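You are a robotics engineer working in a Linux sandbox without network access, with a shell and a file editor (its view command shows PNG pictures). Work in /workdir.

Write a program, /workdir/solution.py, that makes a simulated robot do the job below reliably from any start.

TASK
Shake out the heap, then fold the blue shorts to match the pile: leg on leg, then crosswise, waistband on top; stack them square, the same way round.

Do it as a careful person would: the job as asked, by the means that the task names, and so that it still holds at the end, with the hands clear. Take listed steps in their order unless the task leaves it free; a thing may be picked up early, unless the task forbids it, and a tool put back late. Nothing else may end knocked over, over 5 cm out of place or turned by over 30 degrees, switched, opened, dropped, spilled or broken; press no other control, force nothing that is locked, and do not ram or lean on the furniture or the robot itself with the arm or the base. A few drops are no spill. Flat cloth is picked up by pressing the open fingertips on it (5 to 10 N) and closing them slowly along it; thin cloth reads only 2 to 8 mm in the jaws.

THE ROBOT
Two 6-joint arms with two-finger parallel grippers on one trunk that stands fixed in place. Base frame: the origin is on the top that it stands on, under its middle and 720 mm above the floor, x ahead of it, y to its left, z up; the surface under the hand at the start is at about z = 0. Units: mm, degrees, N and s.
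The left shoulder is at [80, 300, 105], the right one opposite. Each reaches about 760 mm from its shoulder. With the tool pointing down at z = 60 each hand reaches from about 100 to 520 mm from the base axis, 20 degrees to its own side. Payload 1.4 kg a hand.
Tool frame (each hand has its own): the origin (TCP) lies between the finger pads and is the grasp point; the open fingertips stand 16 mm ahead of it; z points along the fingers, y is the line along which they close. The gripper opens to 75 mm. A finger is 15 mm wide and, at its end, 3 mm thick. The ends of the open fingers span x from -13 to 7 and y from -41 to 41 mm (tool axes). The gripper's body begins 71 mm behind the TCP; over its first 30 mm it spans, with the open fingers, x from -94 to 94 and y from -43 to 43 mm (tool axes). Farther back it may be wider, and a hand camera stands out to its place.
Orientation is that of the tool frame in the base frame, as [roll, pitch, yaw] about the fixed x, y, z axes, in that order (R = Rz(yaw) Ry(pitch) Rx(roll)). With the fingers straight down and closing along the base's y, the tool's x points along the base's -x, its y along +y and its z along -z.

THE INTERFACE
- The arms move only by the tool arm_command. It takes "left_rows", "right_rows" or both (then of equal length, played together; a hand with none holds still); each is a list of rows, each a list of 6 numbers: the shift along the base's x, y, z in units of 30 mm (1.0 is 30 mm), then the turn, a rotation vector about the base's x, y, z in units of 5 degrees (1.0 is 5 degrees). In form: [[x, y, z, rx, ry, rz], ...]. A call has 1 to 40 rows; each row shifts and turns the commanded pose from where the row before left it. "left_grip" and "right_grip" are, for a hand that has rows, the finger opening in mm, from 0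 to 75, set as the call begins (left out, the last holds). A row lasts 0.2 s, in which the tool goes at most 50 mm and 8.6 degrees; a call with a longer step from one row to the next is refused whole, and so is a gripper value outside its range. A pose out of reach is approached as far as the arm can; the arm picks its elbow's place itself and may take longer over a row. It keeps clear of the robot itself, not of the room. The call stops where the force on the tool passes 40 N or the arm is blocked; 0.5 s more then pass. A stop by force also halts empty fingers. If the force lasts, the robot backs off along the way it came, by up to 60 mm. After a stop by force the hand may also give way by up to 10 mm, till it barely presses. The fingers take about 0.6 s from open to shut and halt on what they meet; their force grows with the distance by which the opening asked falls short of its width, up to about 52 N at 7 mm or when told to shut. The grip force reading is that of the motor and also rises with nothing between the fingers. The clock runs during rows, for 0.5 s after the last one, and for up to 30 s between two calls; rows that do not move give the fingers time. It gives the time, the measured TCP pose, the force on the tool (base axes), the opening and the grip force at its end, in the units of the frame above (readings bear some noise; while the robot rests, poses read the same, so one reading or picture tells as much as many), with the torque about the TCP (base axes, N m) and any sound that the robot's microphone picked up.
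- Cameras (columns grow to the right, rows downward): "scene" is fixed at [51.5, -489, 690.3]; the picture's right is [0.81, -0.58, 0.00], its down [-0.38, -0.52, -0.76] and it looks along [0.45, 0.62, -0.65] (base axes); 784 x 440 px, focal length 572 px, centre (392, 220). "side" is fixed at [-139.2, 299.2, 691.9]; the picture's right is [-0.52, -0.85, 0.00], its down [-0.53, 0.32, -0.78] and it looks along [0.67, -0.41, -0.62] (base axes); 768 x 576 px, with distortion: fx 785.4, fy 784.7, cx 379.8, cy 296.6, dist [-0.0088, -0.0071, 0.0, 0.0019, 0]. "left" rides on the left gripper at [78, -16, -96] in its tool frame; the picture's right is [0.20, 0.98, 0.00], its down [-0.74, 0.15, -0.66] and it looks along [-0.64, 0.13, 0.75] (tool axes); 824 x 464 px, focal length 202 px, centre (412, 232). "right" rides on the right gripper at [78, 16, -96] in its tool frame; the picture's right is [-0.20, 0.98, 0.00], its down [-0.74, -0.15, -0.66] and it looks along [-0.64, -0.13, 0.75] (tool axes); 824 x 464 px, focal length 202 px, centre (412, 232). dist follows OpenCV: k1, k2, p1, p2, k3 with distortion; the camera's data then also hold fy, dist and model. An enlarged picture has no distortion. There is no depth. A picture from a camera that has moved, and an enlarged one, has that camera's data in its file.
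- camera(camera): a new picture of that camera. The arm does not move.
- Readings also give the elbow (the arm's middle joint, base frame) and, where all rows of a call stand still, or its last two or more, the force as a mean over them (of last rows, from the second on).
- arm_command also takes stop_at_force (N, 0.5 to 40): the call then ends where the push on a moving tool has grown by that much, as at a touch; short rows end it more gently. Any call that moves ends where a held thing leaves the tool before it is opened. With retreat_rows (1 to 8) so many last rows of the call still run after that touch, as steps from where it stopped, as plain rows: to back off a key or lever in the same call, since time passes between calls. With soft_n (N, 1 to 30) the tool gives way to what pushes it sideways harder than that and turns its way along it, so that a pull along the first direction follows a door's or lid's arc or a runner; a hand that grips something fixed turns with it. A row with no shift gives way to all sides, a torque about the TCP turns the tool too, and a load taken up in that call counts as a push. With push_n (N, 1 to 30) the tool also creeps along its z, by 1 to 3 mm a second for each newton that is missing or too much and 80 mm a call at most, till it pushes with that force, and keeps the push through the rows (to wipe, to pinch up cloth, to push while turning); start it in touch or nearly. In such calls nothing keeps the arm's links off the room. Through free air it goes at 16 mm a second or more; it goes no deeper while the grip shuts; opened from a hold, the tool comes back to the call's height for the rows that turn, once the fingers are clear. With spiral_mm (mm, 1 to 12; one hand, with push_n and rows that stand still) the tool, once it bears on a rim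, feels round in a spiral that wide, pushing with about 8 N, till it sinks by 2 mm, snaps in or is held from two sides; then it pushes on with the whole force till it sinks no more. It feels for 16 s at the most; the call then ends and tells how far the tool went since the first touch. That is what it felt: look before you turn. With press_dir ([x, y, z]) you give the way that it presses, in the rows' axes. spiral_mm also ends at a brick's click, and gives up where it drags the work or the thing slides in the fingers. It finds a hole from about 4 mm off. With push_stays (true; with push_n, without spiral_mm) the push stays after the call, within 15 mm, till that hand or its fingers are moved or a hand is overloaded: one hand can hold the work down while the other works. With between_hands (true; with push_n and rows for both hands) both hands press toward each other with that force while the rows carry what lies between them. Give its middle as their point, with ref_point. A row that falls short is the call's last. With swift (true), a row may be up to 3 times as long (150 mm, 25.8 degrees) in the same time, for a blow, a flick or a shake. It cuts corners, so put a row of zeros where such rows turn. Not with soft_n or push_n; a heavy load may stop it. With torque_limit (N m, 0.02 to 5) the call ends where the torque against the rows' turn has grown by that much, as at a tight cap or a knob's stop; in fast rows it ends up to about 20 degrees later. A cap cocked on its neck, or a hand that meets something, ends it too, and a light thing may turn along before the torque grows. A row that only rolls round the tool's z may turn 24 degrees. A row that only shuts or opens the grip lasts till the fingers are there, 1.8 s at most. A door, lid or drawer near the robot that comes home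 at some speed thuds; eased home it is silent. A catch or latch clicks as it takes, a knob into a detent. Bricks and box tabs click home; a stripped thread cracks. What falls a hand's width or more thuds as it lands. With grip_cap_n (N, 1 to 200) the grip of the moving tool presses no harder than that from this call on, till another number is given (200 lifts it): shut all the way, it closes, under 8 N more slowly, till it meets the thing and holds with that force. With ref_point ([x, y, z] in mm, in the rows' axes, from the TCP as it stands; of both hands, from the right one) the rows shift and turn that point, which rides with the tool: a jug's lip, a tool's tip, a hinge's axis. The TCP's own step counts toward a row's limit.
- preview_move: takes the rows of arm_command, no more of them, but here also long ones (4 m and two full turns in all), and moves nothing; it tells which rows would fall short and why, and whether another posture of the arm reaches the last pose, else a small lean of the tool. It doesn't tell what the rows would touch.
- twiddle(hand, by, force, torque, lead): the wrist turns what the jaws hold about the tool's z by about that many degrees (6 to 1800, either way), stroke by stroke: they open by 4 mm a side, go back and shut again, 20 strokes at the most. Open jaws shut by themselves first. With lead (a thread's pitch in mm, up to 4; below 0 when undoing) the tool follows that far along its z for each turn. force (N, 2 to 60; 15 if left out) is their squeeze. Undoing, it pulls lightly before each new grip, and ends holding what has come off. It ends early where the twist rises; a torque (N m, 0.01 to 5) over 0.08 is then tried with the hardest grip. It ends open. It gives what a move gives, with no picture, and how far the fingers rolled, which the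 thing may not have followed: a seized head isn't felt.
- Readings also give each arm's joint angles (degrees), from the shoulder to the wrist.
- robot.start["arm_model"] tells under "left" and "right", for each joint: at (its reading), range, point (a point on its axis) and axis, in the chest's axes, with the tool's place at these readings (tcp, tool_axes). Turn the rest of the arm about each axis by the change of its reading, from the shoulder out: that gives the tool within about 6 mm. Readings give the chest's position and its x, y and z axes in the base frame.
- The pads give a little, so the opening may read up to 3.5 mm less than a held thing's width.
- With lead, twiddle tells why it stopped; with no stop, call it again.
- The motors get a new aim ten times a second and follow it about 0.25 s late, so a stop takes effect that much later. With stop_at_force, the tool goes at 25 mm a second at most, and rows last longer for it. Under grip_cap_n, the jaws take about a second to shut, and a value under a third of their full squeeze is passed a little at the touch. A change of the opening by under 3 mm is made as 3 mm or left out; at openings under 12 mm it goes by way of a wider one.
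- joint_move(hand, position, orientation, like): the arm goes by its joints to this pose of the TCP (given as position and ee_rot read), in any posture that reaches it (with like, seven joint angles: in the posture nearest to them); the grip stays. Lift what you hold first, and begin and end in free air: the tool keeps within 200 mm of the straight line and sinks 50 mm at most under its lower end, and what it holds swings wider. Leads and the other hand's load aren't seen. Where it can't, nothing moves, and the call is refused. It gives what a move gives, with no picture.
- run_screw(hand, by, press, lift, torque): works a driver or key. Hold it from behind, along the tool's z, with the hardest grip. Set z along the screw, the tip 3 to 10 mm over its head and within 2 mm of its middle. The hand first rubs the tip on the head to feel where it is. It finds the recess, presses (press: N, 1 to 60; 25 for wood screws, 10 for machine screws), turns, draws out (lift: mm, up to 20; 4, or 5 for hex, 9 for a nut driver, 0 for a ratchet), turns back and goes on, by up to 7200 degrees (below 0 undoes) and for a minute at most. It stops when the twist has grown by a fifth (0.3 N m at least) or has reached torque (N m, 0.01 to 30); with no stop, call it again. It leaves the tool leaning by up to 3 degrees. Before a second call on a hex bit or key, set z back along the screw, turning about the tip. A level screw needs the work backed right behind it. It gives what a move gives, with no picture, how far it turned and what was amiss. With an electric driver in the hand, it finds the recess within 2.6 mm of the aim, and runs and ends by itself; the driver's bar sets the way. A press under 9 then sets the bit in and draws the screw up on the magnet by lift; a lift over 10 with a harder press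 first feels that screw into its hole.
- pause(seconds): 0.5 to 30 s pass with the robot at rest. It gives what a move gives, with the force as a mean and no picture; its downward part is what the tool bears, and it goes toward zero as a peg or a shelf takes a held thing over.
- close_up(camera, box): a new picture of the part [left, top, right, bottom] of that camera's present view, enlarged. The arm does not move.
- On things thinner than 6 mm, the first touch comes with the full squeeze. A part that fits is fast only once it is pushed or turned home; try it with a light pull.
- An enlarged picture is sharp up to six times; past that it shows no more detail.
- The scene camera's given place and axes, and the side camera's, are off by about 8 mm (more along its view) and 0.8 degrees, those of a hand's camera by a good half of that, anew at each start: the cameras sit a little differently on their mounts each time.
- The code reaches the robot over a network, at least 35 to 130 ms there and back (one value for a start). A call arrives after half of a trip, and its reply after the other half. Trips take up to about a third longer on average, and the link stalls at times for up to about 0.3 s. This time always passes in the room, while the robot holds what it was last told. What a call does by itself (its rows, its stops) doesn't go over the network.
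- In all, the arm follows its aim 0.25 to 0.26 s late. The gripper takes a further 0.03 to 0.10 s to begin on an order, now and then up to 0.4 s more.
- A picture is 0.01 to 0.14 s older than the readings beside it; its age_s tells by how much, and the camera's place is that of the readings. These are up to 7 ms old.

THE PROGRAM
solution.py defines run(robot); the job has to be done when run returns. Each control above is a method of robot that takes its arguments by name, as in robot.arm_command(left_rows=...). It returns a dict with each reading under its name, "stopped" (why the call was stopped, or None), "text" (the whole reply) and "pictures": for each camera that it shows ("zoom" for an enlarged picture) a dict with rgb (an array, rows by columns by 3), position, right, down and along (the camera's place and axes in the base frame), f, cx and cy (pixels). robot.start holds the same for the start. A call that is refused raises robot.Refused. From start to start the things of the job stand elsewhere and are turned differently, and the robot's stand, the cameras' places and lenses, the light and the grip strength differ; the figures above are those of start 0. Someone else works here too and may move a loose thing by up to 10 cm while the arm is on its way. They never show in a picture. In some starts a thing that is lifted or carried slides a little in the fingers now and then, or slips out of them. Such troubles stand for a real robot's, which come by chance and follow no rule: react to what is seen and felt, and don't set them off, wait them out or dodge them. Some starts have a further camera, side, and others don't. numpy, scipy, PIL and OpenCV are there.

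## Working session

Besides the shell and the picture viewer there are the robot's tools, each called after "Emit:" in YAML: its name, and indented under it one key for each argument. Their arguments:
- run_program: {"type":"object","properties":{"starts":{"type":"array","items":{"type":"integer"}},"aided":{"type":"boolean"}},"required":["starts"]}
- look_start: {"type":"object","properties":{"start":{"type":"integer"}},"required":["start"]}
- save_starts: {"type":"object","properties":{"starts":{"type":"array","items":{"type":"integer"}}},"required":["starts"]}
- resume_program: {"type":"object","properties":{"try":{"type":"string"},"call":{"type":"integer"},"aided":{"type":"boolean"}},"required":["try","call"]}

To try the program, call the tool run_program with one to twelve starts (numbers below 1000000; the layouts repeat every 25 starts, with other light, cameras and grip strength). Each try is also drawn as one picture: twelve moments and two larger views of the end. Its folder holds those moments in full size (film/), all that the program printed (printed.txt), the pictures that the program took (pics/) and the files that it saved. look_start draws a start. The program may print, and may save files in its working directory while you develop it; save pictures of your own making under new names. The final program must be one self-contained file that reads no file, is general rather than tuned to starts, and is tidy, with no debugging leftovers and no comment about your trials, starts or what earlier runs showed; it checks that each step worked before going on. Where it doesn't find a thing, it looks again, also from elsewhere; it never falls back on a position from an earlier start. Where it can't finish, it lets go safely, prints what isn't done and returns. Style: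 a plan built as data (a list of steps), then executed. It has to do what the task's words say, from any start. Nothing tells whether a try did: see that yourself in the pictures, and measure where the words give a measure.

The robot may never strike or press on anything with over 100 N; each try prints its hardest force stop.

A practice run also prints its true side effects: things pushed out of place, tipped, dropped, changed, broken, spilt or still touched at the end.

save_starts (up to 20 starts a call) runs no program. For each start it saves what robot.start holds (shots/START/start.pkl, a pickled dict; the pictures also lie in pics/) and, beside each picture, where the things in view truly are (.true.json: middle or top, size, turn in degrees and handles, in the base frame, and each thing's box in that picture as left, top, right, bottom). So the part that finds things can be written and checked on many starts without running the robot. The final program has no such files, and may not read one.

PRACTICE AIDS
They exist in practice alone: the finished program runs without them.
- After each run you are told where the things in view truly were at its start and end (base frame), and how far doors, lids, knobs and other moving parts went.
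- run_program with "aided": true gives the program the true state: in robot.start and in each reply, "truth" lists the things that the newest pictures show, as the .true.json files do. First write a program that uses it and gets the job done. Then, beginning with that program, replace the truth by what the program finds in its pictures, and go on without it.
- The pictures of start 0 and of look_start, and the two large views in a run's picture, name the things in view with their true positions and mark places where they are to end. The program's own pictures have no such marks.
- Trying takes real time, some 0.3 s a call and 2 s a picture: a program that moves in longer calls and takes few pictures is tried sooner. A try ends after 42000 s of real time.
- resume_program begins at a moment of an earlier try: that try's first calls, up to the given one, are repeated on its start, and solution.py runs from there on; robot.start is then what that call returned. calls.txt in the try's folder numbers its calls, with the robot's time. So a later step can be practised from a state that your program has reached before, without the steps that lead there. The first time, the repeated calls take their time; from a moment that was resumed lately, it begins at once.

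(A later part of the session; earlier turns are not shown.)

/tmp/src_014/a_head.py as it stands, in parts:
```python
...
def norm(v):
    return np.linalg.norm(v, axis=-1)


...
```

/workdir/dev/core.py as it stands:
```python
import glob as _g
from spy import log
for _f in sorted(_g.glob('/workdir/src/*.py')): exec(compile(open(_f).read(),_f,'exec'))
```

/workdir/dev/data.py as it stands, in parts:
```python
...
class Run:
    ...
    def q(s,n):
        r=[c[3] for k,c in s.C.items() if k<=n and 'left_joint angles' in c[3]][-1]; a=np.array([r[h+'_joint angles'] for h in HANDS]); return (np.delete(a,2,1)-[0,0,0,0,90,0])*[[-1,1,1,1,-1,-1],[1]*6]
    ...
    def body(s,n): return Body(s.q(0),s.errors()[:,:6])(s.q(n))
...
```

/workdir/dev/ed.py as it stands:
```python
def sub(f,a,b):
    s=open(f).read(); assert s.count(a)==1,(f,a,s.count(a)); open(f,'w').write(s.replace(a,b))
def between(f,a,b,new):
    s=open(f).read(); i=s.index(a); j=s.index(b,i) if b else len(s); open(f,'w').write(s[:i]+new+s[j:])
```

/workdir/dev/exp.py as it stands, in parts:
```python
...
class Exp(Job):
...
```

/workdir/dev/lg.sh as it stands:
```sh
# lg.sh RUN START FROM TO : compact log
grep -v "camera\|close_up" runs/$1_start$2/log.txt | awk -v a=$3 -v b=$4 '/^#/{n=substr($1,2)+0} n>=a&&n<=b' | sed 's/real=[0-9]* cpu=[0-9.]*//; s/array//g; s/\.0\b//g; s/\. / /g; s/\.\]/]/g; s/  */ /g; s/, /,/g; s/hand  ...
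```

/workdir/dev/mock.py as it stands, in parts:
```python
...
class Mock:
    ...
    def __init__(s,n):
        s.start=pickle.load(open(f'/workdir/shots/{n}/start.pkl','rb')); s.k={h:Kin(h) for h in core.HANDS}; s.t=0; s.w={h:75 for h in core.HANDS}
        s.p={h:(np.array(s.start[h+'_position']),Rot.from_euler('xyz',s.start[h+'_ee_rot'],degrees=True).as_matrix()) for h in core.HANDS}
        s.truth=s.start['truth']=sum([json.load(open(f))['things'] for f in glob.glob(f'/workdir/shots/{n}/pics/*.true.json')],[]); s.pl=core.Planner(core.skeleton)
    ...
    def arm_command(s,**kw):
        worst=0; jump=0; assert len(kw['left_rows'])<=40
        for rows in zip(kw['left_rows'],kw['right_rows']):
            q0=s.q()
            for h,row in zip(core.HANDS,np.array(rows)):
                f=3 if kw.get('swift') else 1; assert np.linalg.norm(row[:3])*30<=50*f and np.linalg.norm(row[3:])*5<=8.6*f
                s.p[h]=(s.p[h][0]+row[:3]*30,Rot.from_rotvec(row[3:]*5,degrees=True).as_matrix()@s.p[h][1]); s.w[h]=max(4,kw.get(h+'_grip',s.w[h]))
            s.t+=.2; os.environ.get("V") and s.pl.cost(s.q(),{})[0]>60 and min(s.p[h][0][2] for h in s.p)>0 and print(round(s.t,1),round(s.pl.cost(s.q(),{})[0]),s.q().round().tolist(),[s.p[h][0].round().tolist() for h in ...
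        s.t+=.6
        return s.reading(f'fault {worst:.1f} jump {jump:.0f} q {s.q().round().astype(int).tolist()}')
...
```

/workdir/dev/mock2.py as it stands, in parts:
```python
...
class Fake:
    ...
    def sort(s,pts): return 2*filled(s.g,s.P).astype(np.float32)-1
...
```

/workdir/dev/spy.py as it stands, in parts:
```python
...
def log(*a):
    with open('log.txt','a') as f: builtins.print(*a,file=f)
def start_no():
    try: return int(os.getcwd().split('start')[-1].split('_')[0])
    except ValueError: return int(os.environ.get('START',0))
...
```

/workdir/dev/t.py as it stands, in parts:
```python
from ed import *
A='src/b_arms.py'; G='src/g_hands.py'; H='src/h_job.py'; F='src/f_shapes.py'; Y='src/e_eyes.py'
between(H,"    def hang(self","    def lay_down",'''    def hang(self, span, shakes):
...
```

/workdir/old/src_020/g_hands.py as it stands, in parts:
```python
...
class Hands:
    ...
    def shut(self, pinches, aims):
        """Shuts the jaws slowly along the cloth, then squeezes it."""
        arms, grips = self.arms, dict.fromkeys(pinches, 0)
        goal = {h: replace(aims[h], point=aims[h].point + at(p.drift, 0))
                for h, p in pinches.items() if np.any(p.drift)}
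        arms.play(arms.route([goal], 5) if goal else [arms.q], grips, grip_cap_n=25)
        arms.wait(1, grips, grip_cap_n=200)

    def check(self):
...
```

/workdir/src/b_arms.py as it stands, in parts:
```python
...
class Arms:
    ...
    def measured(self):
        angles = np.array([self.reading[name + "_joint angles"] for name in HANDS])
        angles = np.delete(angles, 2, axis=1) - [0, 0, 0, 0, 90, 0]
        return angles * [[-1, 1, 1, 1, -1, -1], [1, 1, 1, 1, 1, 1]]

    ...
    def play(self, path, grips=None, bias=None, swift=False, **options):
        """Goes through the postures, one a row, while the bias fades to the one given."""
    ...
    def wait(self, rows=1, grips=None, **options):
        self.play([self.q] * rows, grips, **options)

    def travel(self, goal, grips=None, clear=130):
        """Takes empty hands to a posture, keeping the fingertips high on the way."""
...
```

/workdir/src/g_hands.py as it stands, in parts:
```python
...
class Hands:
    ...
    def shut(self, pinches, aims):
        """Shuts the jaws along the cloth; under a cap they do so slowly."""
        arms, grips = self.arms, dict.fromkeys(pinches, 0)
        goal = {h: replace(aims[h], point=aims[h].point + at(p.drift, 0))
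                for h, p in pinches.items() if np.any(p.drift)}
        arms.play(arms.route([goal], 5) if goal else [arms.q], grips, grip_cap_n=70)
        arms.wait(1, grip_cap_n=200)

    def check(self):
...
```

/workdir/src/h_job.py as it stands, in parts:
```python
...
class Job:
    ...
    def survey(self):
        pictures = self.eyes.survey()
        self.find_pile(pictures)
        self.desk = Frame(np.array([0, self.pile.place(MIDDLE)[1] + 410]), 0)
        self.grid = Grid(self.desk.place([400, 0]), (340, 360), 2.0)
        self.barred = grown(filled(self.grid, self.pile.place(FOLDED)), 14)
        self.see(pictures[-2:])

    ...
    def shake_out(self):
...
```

```bash
cd /workdir && cat dev/hem.py dev/data.py; grep -h -B1 "^TRY" runs/027_*/log.txt runs/024_*/log.txt | grep -o "w[0-9.]*/[0-9]*" | awk -F'[w/]' '$2<20{print $3}' | sort -n | uniq -c | tr '\n' ';'
```

```text
from data import *; import re
for run in sys.argv[1:]:
  for d in sorted(glob.glob(f'/workdir/runs/{run}_*')):
    R=Run(run,int(d.split('start')[1])); n=0
    for l in open(d+'/log.txt'):
        if l[0]=='#': n=int(l.split()[0][1:])
        if l.startswith('TRY'): m=n
        if l.startswith('grips'): k=n
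        if l.startswith('placed'):
            def f(k,j=None):
                t=R.body(j or k)[0]; F=Frame(t[1,:2],heading(t[0]-t[1])-90); T=R.truth(k); P=np.array(T['own_corners'][:2]+[T['neck']]); return np.c_[F.local(P),P[:,2]-t[:,2].mean()].round().astype(int)
            print(R.start,'lay',f(m-2,m)[:2,:2].tolist(),'shut',f(m)[:2,:2].tolist(),'hang',f(k+1).tolist(),'end',f(n)[:,:2].tolist())
import sys,os,time; sys.path.insert(0,'/workdir/dev')
from tops import *; from core import *
np.set_printoptions(suppress=True,precision=1,linewidth=200)
class Run:
    def __init__(s,run,start):
        s.d=f'/workdir/runs/{run}_start{start}'; s.C=calls(s.d); s.start=start; s.marks=None; s.cache=pickle.load(open(s.d+'/errs.pkl','rb')) if os.path.exists(s.d+'/errs.pkl') else {}
        s.shots=[n for n,c in s.C.items() if c[1]=='camera' and c[2]['camera'] in HANDS]; s.zooms=[n for n,c in s.C.items() if c[1]=='close_up']; s.ref=[k for k in s.shots if k<s.zooms[0]]
    def q(s,n):
        r=[c[3] for k,c in s.C.items() if k<=n and 'left_joint angles' in c[3]][-1]; a=np.array([r[h+'_joint angles'] for h in HANDS]); return (np.delete(a,2,1)-[0,0,0,0,90,0])*[[-1,1,1,1,-1,-1],[1]*6]
    def raw0(s,n): return Picture(load(s.C[n][4]),HANDS.index(s.C[n][2]['camera']),s.q(n),s.q(0))
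    def errors(s):
        if 'E' not in s.cache: s.survey()
        return s.cache['E']
    def body(s,n): return Body(s.q(0),s.errors()[:,:6])(s.q(n))
    def raw(s,n): p=s.raw0(n); return p.corrected(s.errors()[p.h].copy())
    def hovers(s):
        out=[]; import re
        for l in open(s.d+'/log.txt'):
            if l.startswith('pinch'): pts={int(h):np.array(eval(p))[:2] for h,p in re.findall(r'(\d): \(array\((\[.*?\])',l)}
            if ' camera ' in l: n=int(l.split()[0][1:])
            if l.startswith('shift'): h=int(l.split()[1]); out.append((n,h,pts[h],l.strip()[8:]))
        return out
    def save(s): pickle.dump(s.cache,open(s.d+'/errs.pkl','wb'))
    def survey(s):
        P=[s.raw0(n) for n in s.ref]; E=np.zeros((2,12)); E[:,6:9]=[mount_error(P[h::2]) for h in(0,1)]; s.marks=[Landmarks(p.corrected(E[p.h].copy())) for p in P]
        if 'E' in s.cache:
            for n,p in zip(s.ref,P): p.corrected(s.cache[n])
        else: s.cache['E']=E+true_up(s.marks,lasting=LASTING); s.cache.update({n:p.errors for n,p in zip(s.ref,P)}); s.save()
    def pic(s,n):
        p=s.raw(n); m=max(k for k in s.shots if k<=n and s.C[k][2]['camera']==HANDS[p.h])
        if m not in s.cache:
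            if not s.marks: s.survey()
            q=s.raw(m); true_up([Landmarks(q)],s.marks); s.cache[m]=q.errors; s.save()
        return p.corrected(s.cache[m])
    def truth(s,n,name='blue shorts'):
        for k in range(n,-1,-1):
            for t in s.C[k][3].get('truth') or []:
                if t['name']==name and not(name=='folded shorts' and t['centre'][2]<25): return t
def show(g,rgb): return np.ascontiguousarray(rgb[::-1,::-1,::-1])
def px(g,p): return (2*g.half-g.cells(p))[...,::-1].round().astype(np.int32)
def mark(im,g,p,t,col=(0,0,255)): x,y=px(g,p); cv2.circle(im,(int(x),int(y)),2,col,-1); cv2.putText(im,t,(int(x)+3,int(y)),0,.6,col,2)
def poly(im,g,P,col=(0,255,255),closed=True): cv2.polylines(im,[px(g,np.array(P))],closed,col,1)
def rect(t): return np.array(t['centre'][:2])+np.array([[1,1],[1,-1],[-1,-1],[-1,1]])*t['size'][:2]/2@spin(2,t['yaw'])[:2,:2].T
def label(im,t): cv2.putText(im,t,(5,22),0,.7,(0,0,0),4); cv2.putText(im,t,(5,22),0,.7,(0,255,255),2); return im

def saved(run,start,name):
    """the views that the program drew"""
    R=Run(run,start); out=[]
    for f in sorted(glob.glob(f'{R.d}/v*_{name}*.pkl')):
        n,mid,half,z,poses=pickle.load(open(f,'rb'))[:5]; pics=[R.raw(k) for k in [k for k in R.zooms if k<=n][-len(poses):]]
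        for p,c in zip(pics,poses): p.place,p.axes=c
        t=R.truth(7,'folded shorts'); g=Grid(mid,half,2.); v=View(g,pics,z,grown(filled(g,Frame(Frame(np.array(t['centre'][:2]),t['yaw']-90).place([-136,-145]),t['yaw']-90).place(FOLDED)),12)&(z<20)); v.n=n; v.R=R; out.append(v)
    return out
      1 3;      1 6;      2 7;      4 8;      6 9;      3 10;      4 11;      3 12;      2 13;      1 14;      2 15;      3 16;      3 17;      3 18;      1 20;      2 21;      1 24;      2 25;      1 26;      2 27;      3 28;      2 29;      5 30;      4 31;      7 32;      2 33;      5 34;      3 35;      7 36;      3 37;      4 38;      4 39;      9 40;      3 41;      7 42;      6 43;      3 44;      3 46;      1 47;      2 48;      4 49;     18 50;     17 51;     16 52;      8 53;     14 54;     16 55;     17 56;      5 57;     16 58;      2 59;      2 60;
```

```bash
cd /workdir && cat > /tmp/a.py <<'E'
import sys; sys.path.insert(0,'/workdir/dev')
from data import *
R=Run('027',212)
for n in (63,69,72,73,74):
    c=R.C[n]; print(n,c[1],R.q(n)[1],R.body(n)[0][1],c[3].get('right_ee_rot'),[l for l in c[3]['text'].split('\n') if l and not l.startswith(('time_s','left_','right_','chest','left j','right j'))])
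    if 'right_rows' in c[2]: print(np.array(c[2]['right_rows'])[-5:])
print([j['range'] for j in R.C[0][3]['arm_model']['right']['joints']])
# grip force traces
for run in ('024','027'):
  for d in sorted(glob.glob(f'/workdir/runs/{run}_*')):
    if '_' in d.split('start')[1]: continue
    R=Run(run,int(d.split('start')[1])); ns=[n for n,c in R.C.items() if c[1]=='arm_command']
    for i,n in enumerate(ns):
        if R.C[n][2].get('grip_cap_n')==200:
            for h in HANDS:
                if R.C[ns[i-1]][2].get(h+'_grip')==0 and R.C[n][3][h+'_gripper_force']<22:
                    print(run,R.start,n,h,[f"{R.C[k][3][h+'_grip_width']}/{R.C[k][3][h+'_gripper_force']:.0f}" for k in ns[i-2:i+7]], round(R.C[ns[i-1]][3]['time_s']-R.C[ns[i-2]][3]['time_s'],1))
E
python3 /tmp/a.py | sed "s/'//g"
```

```text
63 arm_command [-25.7   4.9  60.5  82.  -52.6  91.7] [ 435.5 -274.7  380.7] [134.5, -43.2, 97.9] []
[[ 0.5 -1.   0.9  1.2  0.6 -2. ]
 [ 0.4 -1.   0.8  1.2  0.5 -1.7]
 [ 0.2 -0.9  0.7  1.   0.4 -1.4]
 [ 0.1 -0.7  0.5  0.9  0.3 -1.1]
 [ 0.  -0.5  0.4  0.6  0.2 -0.8]]
69 arm_command [  52.4   52.2   39.5   75.9    5.8 -113.5] [449.   80.5  66.6] [-170.7, -10.2, -15.6] []
[[-0.2  0.8  0.  -0.8 -0.7  2.4]
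 [-0.2  0.8  0.  -0.7 -0.6  2.2]
 [-0.2  0.7 -0.9 -0.9 -0.1  1.6]
 [-0.2  0.6 -0.9 -0.8 -0.   1.3]
 [-0.2  0.5 -0.7 -0.8 -0.2  1.1]]
72 arm_command [  50.6   61.8   26.3   72.5    1.4 -114.5] [482.3 117.7  48.1] [-162.9, -9.1, -16.5] []
[[ 0.1  0.  -0.2  0.1  0.7 -0.1]
 [ 0.   0.  -0.3  0.1  0.4 -0.1]
 [ 0.  -0.  -0.3  0.   0.3 -0. ]
 [ 0.  -0.  -0.2  0.   0.2 -0. ]]
73 arm_command [  50.3   62.3   31.8   75.     0.8 -115.1] [464.   94.1  11.4] [-170.4, -5.4, -15.1] []
[[-0.4 -0.5 -0.3 -0.7  0.7  0. ]
 [-0.4 -0.5 -0.3 -0.7  0.7  0. ]]
74 arm_command [  50.2   61.7   31.7   74.6    0.4 -115.1] [465.6  96.6  17.3] [-169.3, -5.4, -15.3] []
[[ 0.1  0.2  0.5  0.4 -0.3 -0. ]]Traceback (most recent call last):
  File "/tmp/a.py", line 7, in <module>
    print([j['range'] for j in R.C[0][3]['arm_model']['right']['joints']])
                               ~~~~~~~~~~~~~~~~~~~~~~~~~~~~~~~^^^^^^^^^^
KeyError: 'joints'
```

```bash
cd /workdir && sed -i "s/print(\[j\['range'\].*/print(str(R.C[0][3]['arm_model']['right'])[:900]); print(R.errors()[:,:6])/; s/^for n in (63,69,72,73,74):/for n in ():/" /tmp/a.py && python3 /tmp/a.py | sed "s/'//g"; sh dev/lg.sh 027 212 75 86 200;  sh dev/lg.sh 027 212 125 140 200
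```

```text
{at: [0.48, 24.38, 0.0, 73.58, 81.48, 89.14, 0.94], range: [[-148.0, 173.0], [-88.0, 118.0], [0.0, 0.0], [2.0, 175.0], [-88.0, 88.0], [2.0, 178.0], [-118.0, 118.0]], point: [[60.0, -300.0, -40.9], [80.0, -299.8, 0.0], [80.0, -299.8, 0.0], [189.0, -298.9, 240.5], [439.9, -296.8, 266.0], [480.1, -296.5, 192.3], [441.0, -296.3, 156.7]], axis: [[0.0, 0.0, 1.0], [-0.0083, 1.0, 0.0], [0.0, 0.0, 0.0], [-0.0083, 1.0, 0.0], [-0.0083, 1.0, 0.0], [-0.9999, -0.0083, -0.0097], [0.0096, 0.0152, -0.9998]], slides: [False, False, False, False, False, False, False], tcp: [398.2, -294.0, 25.3], tool_axes: [[-0.9999, 0.0081, -0.0094], [0.0079, 0.9999, 0.0152], [0.0096, 0.0152, -0.9998]]}
[[ 0.4  0.   0.   1.3  1.3  1.4]
 [ 0.2  0.2  0.1  6.5  1.2 -2.9]]
024 200 95 right [74.9/0, 5.4/6, 5.4/6, 3.5/52, 3.5/52, 3.5/52, 3.5/52, 24.6/0, 24.6/0] 5.6
024 202 74 right [49.8/0, 4.4/15, 4.4/15, 4.2/14, 3.6/10, 3.6/9, 3.4/9, 3.4/9, 45.0/0] 5.6
024 204 30 right [49.7/0, 4.6/9, 4.6/9, 3.0/59, 2.7/59, 2.7/59, 2.7/59, 2.7/59, 44.8/0] 5.5
024 206 29 right [49.7/0, 3.4/9, 3.4/9, 3.2/9, 3.4/10, 3.5/10, 3.4/10, 3.4/9, 45.2/0] 5.6
024 206 50 left [39.9/0, 6.6/21, 6.6/21, 4.3/56, 3.9/56, 3.6/56, 3.5/56, 3.6/56, 3.6/55] 5.6
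024 207 30 right [49.8/0, 4.6/9, 4.6/10, 3.0/54, 2.7/54, 2.7/54, 2.7/54, 2.7/53, 44.8/0] 5.5
024 207 76 left [39.9/0, 4.2/17, 4.2/17, 3.8/15, 3.8/15, 3.8/15, 30.0/0, 30.0/0, 74.9/0] 5.6
024 211 30 right [49.8/0, 4.8/9, 4.8/8, 2.6/49, 2.6/50, 2.6/50, 2.6/50, 2.6/50, 44.6/0] 5.6
024 211 51 left [40.0/0, 3.4/9, 3.4/8, 2.8/6, 2.8/6, 2.8/6, 2.8/5, 2.8/6, 2.8/6] 5.6
024 214 22 left [37.8/0, 6.7/15, 6.7/14, 5.8/9, 5.8/9, 5.8/9, 5.8/10, 5.8/10, 5.8/9] 5.6
024 214 31 right [49.9/0, 3.8/9, 3.8/9, 2.6/60, 2.6/60, 2.2/60, 2.2/60, 2.2/60, 44.5/0] 5.6
024 214 52 left [39.7/0, 3.8/18, 3.8/18, 3.8/16, 3.5/14, 3.5/14, 3.2/14, 3.2/13, 3.2/13] 5.7
024 214 76 left [40.0/0, 4.8/17, 4.8/18, 4.5/15, 4.5/16, 4.5/16, 30.4/0, 30.4/0, 74.6/0] 5.6
024 216 79 right [40.0/0, 0.5/3, 0.5/3, 39.4/0, 39.4/0, 0.0/39, 0.0/38, 39.7/0, 44.3/0] 5.7
024 216 135 left [39.7/0, 3.2/11, 3.2/11, 2.7/8, 2.7/8, 2.7/7, 2.7/8, 2.7/8, 2.7/8] 5.6
024 216 197 left [59.7/0, 3.8/15, 3.8/16, 3.8/14, 3.8/15, 3.8/14, 3.8/15, 24.8/0, 24.6/0] 5.6
024 218 30 right [49.6/0, 3.0/19, 3.0/20, 2.9/19, 2.9/19, 2.9/19, 3.0/18, 2.9/19, 45.3/0] 5.6
024 223 29 right [49.9/0, 3.9/7, 3.9/7, 2.1/58, 2.1/58, 2.1/58, 2.1/58, 2.1/58, 45.0/0] 5.6
024 223 50 left [39.8/0, 5.2/8, 5.2/9, 3.1/58, 2.3/58, 2.3/58, 2.3/57, 2.1/58, 2.3/58] 5.6
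024 223 94 right [74.9/0, 4.7/18, 4.7/18, 4.4/16, 4.2/15, 4.2/16, 4.2/15, 25.2/0, 25.2/0] 5.6
027 201 74 left [40.2/0, 3.9/11, 3.9/12, 3.1/9, 3.1/8, 3.1/9, 3.1/8, 3.1/8, 3.1/8] 5.6
027 201 117 right [74.5/0, 4.3/18, 4.3/17, 4.3/18, 4.3/17, 4.3/18, 4.3/18, 25.0/0, 25.0/0] 5.7
027 205 30 right [49.8/0, 5.3/9, 5.3/8, 3.4/54, 2.7/54, 2.7/54, 2.7/54, 2.7/54, 44.5/0] 5.6
027 205 78 right [74.9/0, 4.6/14, 4.6/13, 4.2/12, 4.6/13, 4.6/13, 4.6/13, 25.5/0, 25.5/0] 5.6
027 208 29 right [49.7/0, 6.8/8, 6.8/8, 3.2/49, 3.0/50, 3.0/50, 3.0/50, 3.0/50, 45.4/0] 5.6
027 208 94 right [74.8/0, 6.2/21, 6.2/21, 5.9/21, 5.1/50, 5.1/50, 5.1/50, 25.1/0, 25.1/0] 5.6
027 209 30 right [49.8/0, 4.4/13, 4.4/13, 3.8/9, 3.6/8, 3.4/8, 4.0/10, 3.6/8, 44.6/0] 5.6
027 212 30 right [50.0/0, 4.3/9, 4.3/9, 4.1/7, 4.1/8, 2.7/50, 2.7/50, 2.7/50, 45.1/0] 5.6
027 212 51 left [39.4/0, 4.6/16, 4.6/16, 3.8/12, 3.5/10, 3.5/10, 3.2/9, 3.0/8, 3.0/8] 5.6
027 215 30 right [49.8/0, 5.0/9, 5.0/9, 3.0/56, 3.0/56, 3.0/56, 3.0/56, 3.0/56, 44.5/0] 5.6
027 217 30 right [49.6/0, 2.8/17, 2.8/17, 2.8/17, 2.8/16, 2.8/16, 2.8/17, 2.8/16, 44.8/0] 5.6
027 217 95 right [74.5/0, 2.5/13, 2.5/12, 74.8/0, 74.8/0, 2.2/51, 2.2/51, 74.8/0, 74.8/0] 5.5
027 217 212 left [74.8/0, 7.8/17, 7.8/16, 7.6/16, 7.0/12, 7.0/11, 6.7/12, 6.7/11, 29.7/0] 3.6
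027 219 30 right [49.9/0, 4.3/12, 4.3/12, 3.5/9, 3.5/8, 3.5/8, 3.9/10, 3.9/10, 45.2/0] 5.6
027 219 52 left [39.8/0, 4.7/11, 4.7/11, 4.3/8, 3.5/5, 3.5/6, 0.0/38, 0.0/38, 0.0/39] 5.6
027 219 97 left [39.8/0, 3.5/12, 3.5/11, 2.7/6, 2.7/6, 2.7/6, 2.7/6, 2.7/6, 2.7/6] 5.5
027 219 121 left [60.1/1, 6.2/15, 6.2/15, 3.9/50, 3.9/50, 3.9/50, 3.9/50, 25.0/0, 25.0/0] 5.5
027 221 30 right [49.9/0, 5.6/11, 5.6/10, 5.0/7, 4.6/6, 3.0/53, 2.9/53, 2.9/53, 44.6/0] 5.6
027 241 31 right [49.6/0, 4.4/8, 4.4/7, 2.4/55, 2.4/55, 2.4/55, 2.4/55, 2.4/55, 44.8/0] 5.6
027 241 100 right [74.4/0, 7.2/11, 7.2/11, 6.8/10, 6.8/8, 6.8/9, 6.8/9, 6.8/9, 29.6/0] 3.5
#75 t=134.3 22 {'left_grip': 75,'right_grip': 75} L[256 178 487] F[-1 -1 -2] w74.8/0 R[417 -295 402] F[0 -1 1] w74.8/0 n[176 85 2] 
#76 t=135.1 1 L[255 178 487] F[0 -1 -0] w74.8/0 R[417 -296 404] F[0 0 0] w74.8/0 n[176 85 2] 
pinch 5 [[-70,-7,141,23,-35,-57],[52,55,48,67,4,-115]] {0: (([226.,72.,0]),0,-7),1: (([451.,83.,0]),168,169)}
#81 t=142.9 23 {'left_grip': 60,'right_grip': 75} L[213 67 76] F[0 -0 1] w59.7/0 R[433 100 96] F[0 1 2] w74.8/0 n[176 85 2] 
#84 t=144.7 4 L[214 67 48] F[0 0 1] w59.7/0 R[459 120 70] F[-2 -4 -2] w74.8/0 n[176 85 2] 
#85 t=145.5 1 L[214 68 41] F[-1 -0 1] w59.7/0 R[462 123 59] F[-3 -4 -1] w74.8/0 n[176 85 2] 
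#86 t=146.3 1 L[215 67 41] F[-1 -0 1] w59.7/0 R[458 119 44] F[2 1 -0] w74.8/0 n[176 85 2] 
TROUBLE fold leg on leg a hand did not get to the cloth
#125 t=217.1 3 L[439 139 26] F[1 -0 0] w3.5/50 R[299 -432 277] F[1 -0 0] w75.1/0 n[169 93 2] 
#126 t=218.1 2 L[451 125 40] F[-2 2 -0] w3.5/50 R[299 -432 277] F[1 0 2] w75.1/0 n[173 94 2] 
#127 t=218.8 1 L[449 122 32] F[-2 1 0] w3.5/50 R[299 -432 277] F[1 0 1] w75.1/0 n[173 94 2] 
#128 t=219.8 1 {'left_grip': 30} L[450 120 32] F[-3 2 -1] w29.7/0 R[298 -432 277] F[1 -1 1] w75.1/0 n[173 94 2] 
#129 t=221.2 4 L[457 115 93] F[-2 2 -0] w29.7/0 R[298 -432 277] F[1 1 1] w75.1/0 n[173 94 2] 
#130 t=224.6 13 {'left_grip': 75,'right_grip': 75} L[248 178 494] F[-0 -0 0] w75.1/0 R[414 -299 403] F[-2 1 -3] w75.1/0 n[173 94 2] 
#131 t=225.4 1 L[249 178 494] F[0 -1 1] w75.1/0 R[414 -299 405] F[-1 1 -2] w75.1/0 n[173 94 2] 
hems [481.7 101.3] [470.3 83.2]
pinch 5.8 [[-69,-10,144,22,-34,-54],[53,57,46,67,5,-115]] {0: (([226.,79.,0]),0,-10),1: (([452.,92.,0]),172,171)}
#136 t=232.7 23 {'left_grip': 60,'right_grip': 75} L[209 76 75] F[0 0 0] w59.9/0 R[433 105 92] F[0 -0 -0] w75.1/0 n[173 94 2] 
#139 t=234.3 4 L[211 74 47] F[-0 0 1] w59.9/0 R[452 120 62] F[-2 -3 -1] w75.1/0 n[173 94 2] 
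#140 t=235.4 1 L[212 73 42] F[-1 -0 0] w59.9/0 R[456 129 57] F[-3 -3 -1] w75.1/0 n[173 94 2] 
```

```bash
cd /workdir && cat > /tmp/a.py <<'E'
import sys,re; sys.path.insert(0,'/workdir/dev')
from data import *
out=[]
for run in ('024','027'):
  for d in sorted(glob.glob(f'/workdir/runs/{run}_*')):
    if '_' in d.split('start')[1]: continue
    R=Run(run,int(d.split('start')[1])); n=0; want=None
    for l in open(d+'/log.txt'):
        if l.startswith('pinch'): want=np.array(eval(re.search(r'\[\[.*?\]\]',l).group(0))); seq=[]; hs=[int(h) for h in re.findall(r'(\d): \(',l)]
        if l[0]=='#' and want is not None:
            n=int(l.split()[0][1:])
            if R.C[n][1]=='arm_command':
                seq.append(n)
                if len(seq)>1 and len(R.C[n][2]['left_rows'])>1:
                    for h in hs:
                        rows=np.array(R.C[n][2][HANDS[h]+'_rows']); dv=np.subtract(R.C[n][3][HANDS[h]+'_position'],R.C[seq[-2]][3][HANDS[h]+'_position'])-30*rows[:,:3].sum(0)
                        out.append((norm(dv),run,R.start,n,h,want[h],R.q(n)[h],dv))
                    want=None
out.sort(key=lambda o:-o[0])
for o in out[:12]: print(round(o[0]),*o[1:])
print('--'); 
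for o in out[12:]:
    if o[5][2]<52 or abs(o[5][5])>113: print(round(o[0]),*o[1:])
E
python3 /tmp/a.py | sed 's/  */ /g'; grep -h "grip_cap_n': 200.*_grip" runs/*/log.txt | head -5 | cut -c1-220
```

```text
48 027 212 72 1 [ 51. 57. 45. 69. 2. -115.] [ 50.6 61.8 26.3 72.5 1.4 -114.5] [30. 34.4 15.2]
30 027 212 84 1 [ 52. 55. 48. 67. 4. -115.] [ 50.9 60. 30.5 73.5 1.8 -114.4] [21.3 20.3 5.5]
28 027 205 73 1 [52. 67. 30. 58. 21. 38.] [52.5 61. 31.7 58.2 22.1 35.3] [ 8.3 -0.2 26.5]
28 027 217 116 1 [56. 67. 30. 51. 27. 35.] [56.8 64.2 29.3 52.9 27.8 34.3] [15.3 -3.5 22.7]
25 027 241 73 1 [54. 68. 30. 48. 19. 27.] [56.7 65.5 29.5 49.9 30.9 36.2] [11.8 -0.3 22.6]
24 027 224 73 1 [54. 64. 34. 57. 22. 42.] [55.2 61.2 30.3 62. 23.3 42.5] [14.6 -4.5 18.7]
24 027 209 25 1 [ 71. 57. 51. 71. 20. -95.] [ 72.3 55. 44.2 78.8 17. -97.1] [ 0.9 8.5 22.4]
24 024 218 25 1 [62. 62. 37. 65. 23. 48.] [63.2 60.3 30.5 72.5 23.4 48.2] [ 9.6 0.9 21.8]
23 027 221 73 1 [50. 67. 30. 56. 22. 39.] [49.9 61.7 32.3 56.2 22.1 37.3] [12.4 -1.9 19.1]
22 027 221 99 1 [49. 66. 31. 57. 20. 39.] [49.2 62.8 28.6 60. 21.9 38.6] [ 5.9 0.5 20.9]
21 024 214 91 1 [46. 61. 38. 61. 16. 34.] [46.7 58.3 34.3 65.4 16.9 33.1] [ 9.7 0.5 19.1]
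21 027 212 139 1 [ 53. 57. 46. 67. 5. -115.] [ 52.2 60.6 31. 74.3 4.2 -114.5] [14.8 15.3 1.6]
--
21 027 217 90 1 [58. 68. 30. 47. 22. 28.] [60.4 64. 31.2 48.3 32.8 36.3] [14.9 -7. 12.5]
20 024 211 91 1 [53. 65. 33. 51. 22. 33.] [53.6 61.5 31. 54.4 22.8 31.6] [11.1 -2.3 16.8]
20 024 203 25 1 [56. 61. 38. 69. 11. 38.] [57.9 56.6 36.9 71.7 12.5 37.3] [ 8.5 5.1 17.5]
19 027 201 112 1 [49. 68. 30. 45. 14. 20.] [51.7 64.4 32. 46.4 23.3 28.6] [11.3 -3.1 15.5]
19 024 223 89 1 [47. 64. 31. 65. 14. 38.] [47.5 60. 30.7 66.5 16.4 36.7] [11. -4.1 15. ]
18 024 202 25 1 [74. 64. 30. 75. 22. 79.] [74. 58.3 31.2 79.4 19.5 94. ] [11.1 1.2 14.4]
18 024 218 74 1 [53. 68. 30. 51. 23. 29.] [54.1 63.1 31.5 51.6 27. 31.5] [ 9.8 -3.7 14.9]
18 027 221 25 1 [67. 56. 47. 65. 21. 63.] [67.1 58.7 32.2 78.9 17.9 64.7] [12.1 -4.5 12.8]
18 027 205 25 1 [61. 65. 31. 70. 23. 56.] [63.1 61.2 30.5 73.6 25.7 56.9] [ 9.9 -2.2 14.7]
17 027 241 26 1 [70. 65. 32. 72. 33. 67.] [71.4 62. 30. 75.7 32.5 62.8] [ 3.8 1.4 16.9]
17 024 210 26 1 [ 68. 58. 49. 69. 20. -99.] [ 69. 56.2 43.9 76.2 19.3 -99.1] [ 1.9 -2.8 16.6]
16 027 217 185 1 [59. 67. 31. 52. 22. 31.] [60.3 62. 32.7 52.8 28.5 36.4] [13.5 -4.4 8.2]
15 024 210 73 1 [51. 62. 39. 52. 24. 42.] [50.9 63.8 28.2 60.5 23.7 41.5] [11.8 -1.9 9.7]
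15 024 216 43 0 [-19. 65. 30. 71. 2. 17.] [-19.8 61. 29.3 69.2 3. 15. ] [ 8.7 -6. 10.9]
15 024 202 69 1 [69. 59. 39. 69. 16. 69.] [71.8 55.1 39.2 72.8 20.1 70.8] [ 7.2 -3.3 -12.7]
15 027 209 89 1 [48. 62. 37. 58. 20. 38.] [48.7 59.5 33.6 62.6 21.4 37.4] [ 9.1 -2.7 11.3]
13 024 202 135 1 [54. 66. 30. 54. 21. 42.] [54.3 60.6 30.9 56.4 22.4 39.9] [11. -4.4 4.7]
12 027 201 25 1 [ 63. 67. 30. 75. -12. 104.] [ 63.5 61.8 32.6 75.8 -14.1 106.3] [-2.5 7. 8.8]
10 024 216 121 1 [ 55. 58. 43. 85. -6. -115.] [ 58.3 54.3 43.5 85.4 1.4 -109.6] [3.1 5.5 8.2]
10 024 223 25 1 [58. 57. 46. 58. 10. 30.] [59.3 51.3 46.2 60.6 10. 29.2] [5.8 0.3 8.4]
10 027 217 25 1 [71. 66. 30. 66. 34. 54.] [73. 62.7 29.3 69.2 35.3 55.6] [-1.9 1.5 9.7]
10 027 219 117 1 [ 52. 53. 53. 81. -8. -115.] [ 53.8 49.1 50.7 84.2 -4.8 -114.2] [-0.4 5.3 8.2]
10 024 203 91 1 [47. 58. 46. 54. 18. 34.] [47. 61.3 31.2 66. 18.1 33.8] [ 8.4 -3.8 3.1]
9 024 200 90 1 [51. 62. 38. 50. 20. 34.] [50.9 62.3 29.6 57.4 20.5 32.2] [ 7.9 -4. 3.3]
9 027 215 73 1 [ 50. 66. 31. 77. 8. -115.] [ 50.7 62.2 30.6 79.2 10.9 -114.2] [3. 3.1 8.3]
9 024 216 94 1 [ 56. 56. 47. 85. -9. -115.] [ 58.8 48.6 47.3 85.5 0.4 -107.2] [ 8.1 -1.8 -2.4]
8 024 216 189 1 [50. 68. 30. 51. 23. 32.] [51.5 59.7 31.7 54.8 25.8 38.7] [-6.5 2.9 -4.1]
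8 024 216 70 1 [ 27. 70. 30. 80. -28. 97.] [ 26.1 72.6 21.5 87.1 -34.9 99.3] [0.4 7.5 2.8]
8 027 227 25 1 [73. 64. 30. 75. 19. 80.] [72.5 60.1 30.3 78.2 16.4 87.7] [7. 2.8 1.3]
6 027 224 25 1 [57. 58. 42. 66. 13. 50.] [58.9 52.8 47.2 65.2 15.8 48.7] [ 5.7 2.8 -0. ]
6 024 211 25 1 [54. 60. 39. 65. 12. 37.] [55.5 56. 37.2 69. 12.7 37.1] [1.1 2. 5.5]
4 024 216 27 1 [69. 64. 33. 71. 29. 63.] [70.2 67.7 19.1 79.6 32.3 64.1] [ 1.9 -0.9 -3.5]
2 027 227 80 1 [ 58. 64. 39. 61. 21. -115.] [ 58.5 65.1 29.9 68.8 22.3 -112.3] [ 2.2 -0.6 0. ]
```

```bash
cd /workdir && cat > dev/dr.py <<'E'
# dr.py RUN START FROM TO : dead-reckoned command minus reading
import sys,re; sys.path.insert(0,'/workdir/dev')
from data import *
R=Run(sys.argv[1],int(sys.argv[2])); a,b=map(int,sys.argv[3:5]); P=None
for n,c in R.C.items():
    if c[1]!='arm_command' or n<a or n>b: continue
    pos=np.array([c[3][h+'_position'] for h in HANDS]); rot=[Rotation.from_euler('xyz',c[3][h+'_ee_rot'],degrees=True) for h in HANDS]
    if P is None: P,Q,t=pos.copy(),list(rot),c[3]['time_s']; continue
    for i,h in enumerate(HANDS):
        for r in np.array(c[2][h+'_rows']): P[i]+=30*r[:3]; Q[i]=Rotation.from_rotvec(5*r[3:],degrees=True)*Q[i]
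    print(n,len(c[2]['left_rows']),round(c[3]['time_s']-t-.2*len(c[2]['left_rows']),1),*[(P[i]-pos[i]).round() for i in (0,1)],*[(Q[i]*rot[i].inv()).as_rotvec(degrees=True).round() for i in(0,1)],R.q(n)[1]); t=c[3]['time_s']
E
python3 dev/dr.py 027 212 64 90| sed 's/  */ /g'; python3 dev/dr.py 027 205 65 80| sed 's/  */ /g'
```

```text
69 22 2.8 [-0. 2. -6.] [ 3. 1. -12.] [ 2. -1. -1.] [-2. -0. 3.] [ 52.4 52.2 39.5 75.9 5.8 -113.5]
72 4 0.9 [-3. 1. -9.] [-27. -33. -27.] [ 1. 1. -0.] [-8. 9. 2.] [ 50.6 61.8 26.3 72.5 1.4 -114.5]
73 2 0.6 [-3. 2. -8.] [-35. -41. -6.] [ 1. 1. -0.] [-9. 10. 1.] [ 50.3 62.3 31.8 75. 0.8 -115.1]
74 1 0.7 [-2. 2. -7.] [-33. -38. 4.] [ 1. 1. -0.] [-8. 9. 1.] [ 50.2 61.7 31.7 74.6 0.4 -115.1]
75 22 0.8 [-7. 2. -2.] [-2. 1. 6.] [-0. 1. -0.] [ 0. -1. -0.] [-25.7 6.1 59.7 83.4 -52.3 91.1]
76 1 0.6 [-6. 2. -1.] [-3. 2. 5.] [-0. 1. -0.] [-0. -1. -0.] [-25.7 6. 59.8 83.1 -52.6 92.3]
81 23 3.2 [-2. 1. -6.] [ 4. -1. -14.] [ 2. -1. -0.] [-2. 1. 2.] [ 53.7 49.9 44.2 72.2 8.5 -113.8]
84 4 1.0 [-3. 0. -8.] [-17. -21. -19.] [0. 1. 1.] [-6. 7. 2.] [ 50.9 60. 30.5 73.5 1.8 -114.4]
85 1 0.6 [-3. -1. -8.] [-37. -44. -23.] [0. 1. 1.] [-11. 11. 2.] [ 50.5 61.8 29.4 72.9 0.4 -114.6]
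86 1 0.6 [-4. 0. -8.] [-34. -42. -7.] [1. 1. 1.] [-10. 9. 2.] [ 50.5 63.3 29. 74.4 0.3 -115.1]
87 22 1.1 [-6. 2. -0.] [-4. 2. 7.] [-0. 1. -0.] [-1. -2. -0.] [-25.7 6.5 59.6 83.5 -52.7 91.8]
88 1 0.6 [-5. 1. -1.] [-5. 2. 7.] [ 0. 1. -0.] [-1. -2. -0.] [-25.7 6.5 59.8 83.3 -52.9 92. ]
70 11 3.2 [ -3. 1. -10.] [16. -3. -7.] [ 3. -1. -1.] [ 0. -3. -1.] [53.5 60.4 32. 59.7 23.3 37.1]
73 3 0.9 [ -3. -1. -15.] [ 8. -2. -33.] [ 2. 1. -0.] [-1. 0. -1.] [52.5 61. 31.7 58.2 22.1 35.3]
74 1 0.5 [ -4. -0. -14.] [ 11. 1. -19.] [ 2. 1. -0.] [ 1. -1. -1.] [52.2 64.7 31.4 58.2 21.5 35.3]
75 1 0.6 [ -5. 1. -14.] [ 10. -1. -14.] [ 2. 1. -0.] [ 1. -1. -2.] [52. 64.8 29.3 58.3 21.2 35.3]
76 5 0.8 [-13. 4. -28.] [ -9. -17. -66.] [ 3. 3. -0.] [-5. 5. -2.] [51.9 66. 29.7 57.9 20.5 37.2]
77 1 5.4 [-21. 9. -29.] [-10. -17. -66.] [ 4. 5. -0.] [-5. 5. -1.] [51.8 66.4 29.2 58.1 21. 38.1]
78 1 0.6 [-21. 9. -29.] [-10. -17. -66.] [ 4. 5. -0.] [-5. 5. -1.] [51.8 66.4 29.2 58.1 21. 38.1]
79 4 0.6 [-3. -1. -2.] [ 8. -1. 7.] [ 3. -0. 0.] [ 1. -3. -2.] [52.4 63.5 31.6 57.7 22.1 36.1]
80 15 0.9 [-6. 17. -0.] [ -1. -13. -3.] [ 6. -2. 1.] [-0. 1. -3.] [ 30.9 13.9 39.8 84.2 -6.5 110.9]
```

```bash
cd /workdir && cp -r src old/src_027 && python3 - <<'E'
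import sys; sys.path.insert(0,'dev')
from ed import *
sub('src/g_hands.py',"        arms.wait(1, grip_cap_n=200)\n","        arms.wait(1, grips, grip_cap_n=200)\n")
E
cat > solution.py <<'E'
import sys; sys.path.insert(0,'/workdir/dev')
from exp import *
def run(robot):
    j=Exp(robot); a=j.arms
    if start_no()==212:
        for roll in (-115,-111,-116.5):
            q=np.array([[-70,-20,135,24,-35,-58],[51,44,40,75,4,roll]],float)
            a.travel(q); log('Q',roll,a.measured()[1])
            for k in range(2):
                q=q+[[0]*6,[0,1.5,4,-3,-1,0]]; a.play(list(np.linspace(a.q,q,3)[1:])); log('Q',q[1],a.measured()[1])
    else:
        j.survey(); j.hang=lambda *a:1/0
        try: j.shake_out()
        except ZeroDivisionError: pass
        a.wait(1,{0:0,1:0}); a.wait(1,{0:0,1:0},grip_cap_n=200)
E
```

```text
(no output)
```

Emit:
run_program:
  starts: [212,219]
  aided: true

```text
start 212: the program ran to its end; ended at 13 s after 11 calls; force stops 0; side effects: guest short pants is still touched; picture: runs/028_start212/film.png
truly, at the start (base frame, mm): blue shorts middle [421.0, 96.0, 34.0], its own corners (two of the hem, then the upper outer ends) [[467.0, 92.0, 1.0], [442.0, 219.0, 1.0], [338.0, 205.0, 5.0], [332.0, 55.0, 2.0]], the middle of its top edge [391.0, 168.0, 1.0], 18% lying open; folded shorts middle [447.0, -342.0, 34.0], turned 94.0 degrees; folded shorts middle [465.0, -340.0, 18.0], turned 91.0 degrees; clothes board middle [451.0, -345.0, 5.0], turned 92.0 degrees
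truly, at the end (base frame, mm): blue shorts middle [421.0, 96.0, 33.0], its own corners (two of the hem, then the upper outer ends) [[467.0, 92.0, 1.0], [442.0, 219.0, 1.0], [338.0, 205.0, 5.0], [332.0, 55.0, 2.0]], the middle of its top edge [391.0, 168.0, 1.0], 18% lying open; clothes board middle [451.0, -345.0, 5.0], turned 92.0 degrees; folded shorts middle [447.0, -342.0, 34.0], turned 94.0 degrees; folded shorts middle [465.0, -340.0, 18.0], turned 91.0 degrees

start 219: the program ran to its end; ended at 43 s after 32 calls; force stops 0; side effects: guest short pants is still touched; picture: runs/028_start219/film.png
truly, at the start (base frame, mm): blue shorts middle [337.0, 128.0, 34.0], its own corners (two of the hem, then the upper outer ends) [[374.0, 100.0, 1.0], [417.0, 223.0, 1.0], [321.0, 263.0, 5.0], [239.0, 137.0, 2.0]], the middle of its top edge [347.0, 205.0, 1.0], 18% lying open; folded shorts middle [338.0, -340.0, 34.0], turned 87.0 degrees; folded shorts middle [358.0, -343.0, 18.0], turned 84.0 degrees; clothes board middle [341.0, -344.0, 5.0], turned 86.0 degrees
truly, at the end (base frame, mm): blue shorts middle [340.0, 145.0, 34.0], its own corners (two of the hem, then the upper outer ends) [[374.0, 100.0, 1.0], [432.0, 232.0, 1.0], [317.0, 297.0, 4.0], [243.0, 142.0, 32.0]], the middle of its top edge [358.0, 225.0, 3.0], 18% lying open
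```

```bash
cd /workdir; sh dev/lg.sh 028 212 0 99 150; sh dev/lg.sh 028 219 18 99 170
```

```text
#1 t=3.6 14 {} L[216 34 102] F[0 -1 -0] w75.1/0 R[437 84 169] F[-3 -3 -2] w75.1/0 n[391 168 1] 
#2 t=4.4 1 L[226 29 113] F[1 -1 0] w75.1/0 R[438 85 170] F[-2 -2 -1] w75.1/0 n[391 168 1] 
#3 t=5.2 1 L[226 29 113] F[1 -0 0] w75.1/0 R[438 85 170] F[-3 -2 -1] w75.1/0 n[391 168 1] 
Q -115 [50.7 42.9 40.6 75.8 3.1 -114.4]
#4 t=6.2 2 L[226 29 113] F[1 -2 0] w75.1/0 R[440 89 147] F[0 0 1] w75.1/0 n[391 168 1] 
Q [51 45.5 44 72 3 -115 ] [50.8 44.2 43.2 73.3 2.9 -114.5]
#5 t=7.2 2 L[226 29 113] F[1 -0 0] w75.1/0 R[439 89 114] F[-1 -0 1] w75.1/0 n[391 168 1] 
Q [51 47 48 69 2 -115] [50.8 45.3 48.1 69.9 2.6 -114.5]
#6 t=8.2 2 L[227 29 114] F[2 -1 0] w75.1/0 R[444 92 165] F[-1 -1 -1] w75.1/0 n[391 168 1] 
Q -111 [50.7 44.2 40 73.6 3 -112.2]
#7 t=9.1 2 L[228 29 114] F[0 -1 1] w75.1/0 R[439 87 135] F[1 1 1] w75.1/0 n[391 168 1] 
Q [51 45.5 44 72 3 -111 ] [50.8 45 43.9 73.1 2.9 -111.7]
#8 t=10.1 2 L[228 29 114] F[0 -1 0] w75.1/0 R[440 88 114] F[1 1 1] w75.1/0 n[391 168 1] 
Q [51 47 48 69 2 -111] [50.7 45.3 47.8 69.8 2.5 -111.6]
#9 t=11.1 2 L[228 29 114] F[1 -0 -1] w75.1/0 R[444 94 158] F[-1 -2 -1] w75.1/0 n[391 168 1] 
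Q -116.5 [50.8 44.4 41.1 73.3 3 -115.3]
#10 t=12.1 2 L[228 29 114] F[0 -1 0] w75.1/0 R[440 90 136] F[-0 -0 1] w75.1/0 n[391 168 1] 
Q [51 45.5 44 72 3 -116.5] [50.8 44.9 44.1 73 2.9 -115.5]
#11 t=13.1 2 L[228 29 114] F[1 -1 -0] w75.1/0 R[440 92 116] F[0 -1 1] w75.1/0 n[391 168 1] 
Q [51 47 48 69 2 -116.5] [50.8 45.4 47.5 70 2.6 -115.5]
#18 t=18.5 1 L[258 225 37] F[0 -0 1] w37.8/0 R[292 -430 274] F[0 0 2] w74.9/0 n[347 205 1] 
#19 t=20.2 5 L[254 224 15] F[-2 2 19] w37.8/0 R[292 -430 274] F[1 1 1] w74.9/0 n[348 205 1] 
#20 t=21.1 1 {'grip_cap_n': 70,'left_grip': 0} L[265 224 15] F[-1 3 19] w5.1/50 R[292 -430 274] F[1 0 1] w74.9/0 n[352 206 2] 
#21 t=21.9 1 {'grip_cap_n': 200,'left_grip': 0} L[265 224 15] F[-2 3 18] w5.1/50 R[292 -430 274] F[0 0 0] w74.9/0 n[352 206 2] 
TRY 7 {0: (1.5,38,5.1,([3 ,5.4,2.8]))}
#22 t=22.9 2 L[263 225 17] F[0 -1 -1] w4.7/50 R[292 -430 274] F[2 0 1] w74.9/0 n[351 206 2] 
#23 t=24.3 4 L[275 258 26] F[-2 -1 -1] w4.7/50 R[292 -430 274] F[2 0 0] w74.9/0 n[358 217 2] 
pinch 0.9 [[-3,18,111,67,14,15],[69,49,60,74,-4,-93]] {1: (([248.,134.,0]),163,161)}
#24 t=28.7 16 {'right_grip': 50} L[278 257 30] F[-1 -1 1] w4.7/50 R[239 115 66] F[-1 -3 -2] w49.9/0 n[357 222 2] 
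#25 t=30.1 4 L[277 255 30] F[-2 0 2] w4.7/50 R[245 120 52] F[0 1 1] w49.9/0 n[357 221 2] 
#26 t=30.9 1 L[277 256 31] F[-1 0 1] w4.7/50 R[247 118 38] F[0 1 0] w49.9/0 n[357 222 2] 
#27 t=32.5 5 L[280 258 27] F[-2 -1 5] w4.7/50 R[249 114 16] F[-2 -0 15] w49.5/0 n[357 222 2] 
#28 t=38.1 1 {'grip_cap_n': 70,'right_grip': 0} L[280 259 27] F[-3 -0 4] w4.7/50 R[255 127 14] F[-1 -0 12] w3.1/21 n[357 222 2] 
#29 t=38.9 1 {'grip_cap_n': 200,'right_grip': 0} L[280 258 28] F[-3 -1 5] w4.7/50 R[255 127 14] F[-1 1 11] w3.1/21 n[357 222 2] 
TRY 7 {1: (1.5,50,3.1,([1.9,10.3,1.7]))}
#30 t=41 7 L[278 257 29] F[1 -1 0] w4.7/51 R[255 126 47] F[-0 -2 -1] w3.1/20 n[358 225 3] 
#31 t=41.8 1 {'left_grip': 0,'right_grip': 0} L[278 257 29] F[2 -0 1] w4.7/50 R[255 126 48] F[-0 -2 -2] w3.1/20 n[358 225 3] 
#32 t=42.5 1 {'grip_cap_n': 200,'left_grip': 0,'right_grip': 0} L[278 257 29] F[2 -0 1] w4.7/50 R[255 126 48] F[-1 -1 -2] w3.1/21 n[358 225 3] 
```

```bash
cd /workdir && cat > /tmp/a.py <<'E'
import sys; sys.path.insert(0,'/workdir/dev')
from data import *
import collections
D=collections.defaultdict(list)
for run in ('020','024','027'):
  for d in sorted(glob.glob(f'/workdir/runs/{run}_*')):
    if '_' in d.split('start')[1]: continue
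    R=Run(run,int(d.split('start')[1])); ns=[n for n,c in R.C.items() if c[1]=='arm_command']
    for i,n in enumerate(ns):
        hs=[h for h in HANDS if R.C[n][2].get(h+'_grip')==0]
        if hs: D[run,R.C[n][2].get('grip_cap_n'),len(R.C[n][2]['left_rows'])>1,round(R.C[n][3]['time_s']-R.C[ns[i-1]][3]['time_s'])].append(min(R.C[n][3][h+'_gripper_force'] for h in hs))
for k in sorted(D,key=str): print(k,len(D[k]),np.percentile(D[k],[0,25,50,75,100]))
E
python3 /tmp/a.py
```

```text
('020', 200, False, 1) 83 [ 1.9 31.  47.  51.5 58.7]
('020', 25, False, 2) 18 [15.5 23.4 28.4 37.  50.4]
('020', 25, False, 3) 26 [21.4 24.7 26.3 27.4 58.4]
('020', 25, False, 4) 14 [ 2.5 23.8 25.2 26.4 28.1]
('020', 25, False, 5) 6 [22.7 22.9 23.6 24.5 25.8]
('020', 25, False, 6) 1 [5.8 5.8 5.8 5.8 5.8]
('020', 25, True, 3) 12 [ 0.   1.2  3.7  6.2 33.4]
('020', 25, True, 4) 6 [19.6 19.9 20.8 21.6 22.7]
('024', 70, False, 1) 23 [42.  50.  52.2 55.5 58.5]
('024', 70, False, 2) 15 [30.7 37.  42.7 52.  58.5]
('024', 70, False, 3) 2 [32.9 39.2 45.5 51.7 58. ]
('024', 70, False, 6) 22 [ 3.   8.7 13.1 17.8 25.8]
('024', 70, True, 1) 5 [28.3 41.9 42.  43.4 44.3]
('024', 70, True, 3) 8 [25.8 35.8 37.1 38.1 46.1]
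('024', 70, True, 4) 1 [32.1 32.1 32.1 32.1 32.1]
('027', 70, False, 1) 20 [39.7 50.2 51.7 55.4 58.1]
('027', 70, False, 2) 21 [30.6 35.9 49.8 51.1 55.9]
('027', 70, False, 3) 4 [52.6 52.9 53.1 53.8 55.5]
('027', 70, False, 6) 21 [ 8.2 10.6 12.7 16.8 31.7]
('027', 70, True, 1) 1 [53.1 53.1 53.1 53.1 53.1]
('027', 70, True, 3) 7 [27.7 27.9 30.6 34.4 38.1]
('027', 70, True, 4) 3 [11.4 14.  16.6 24.2 31.8]
```

```bash
cd /workdir && cat > solution.py <<'E'
import sys; sys.path.insert(0,'/workdir/dev')
from exp import *
from data import Run
def run(robot):
    j=Exp(robot); a=j.arms; R=Run('027',212); r=j.r; k=[22,47,72].index(start_no())
    a.travel(LOOKS[0]); a.wait()
    for n in (69,72,73):
        kw=dict(R.C[n][2])
        if k==1: kw.pop('left_rows'); kw.pop('left_grip',0)
        if k==2 and n==69: kw['right_rows'][-1][5]-=1
        log(robot.preview_move(**{x:v for x,v in kw.items() if 'rows' in x})['text'][:600])
        a.reading=r.arm_command(**kw); log('Q',a.measured()[1])
E
```

```text
(no output)
```

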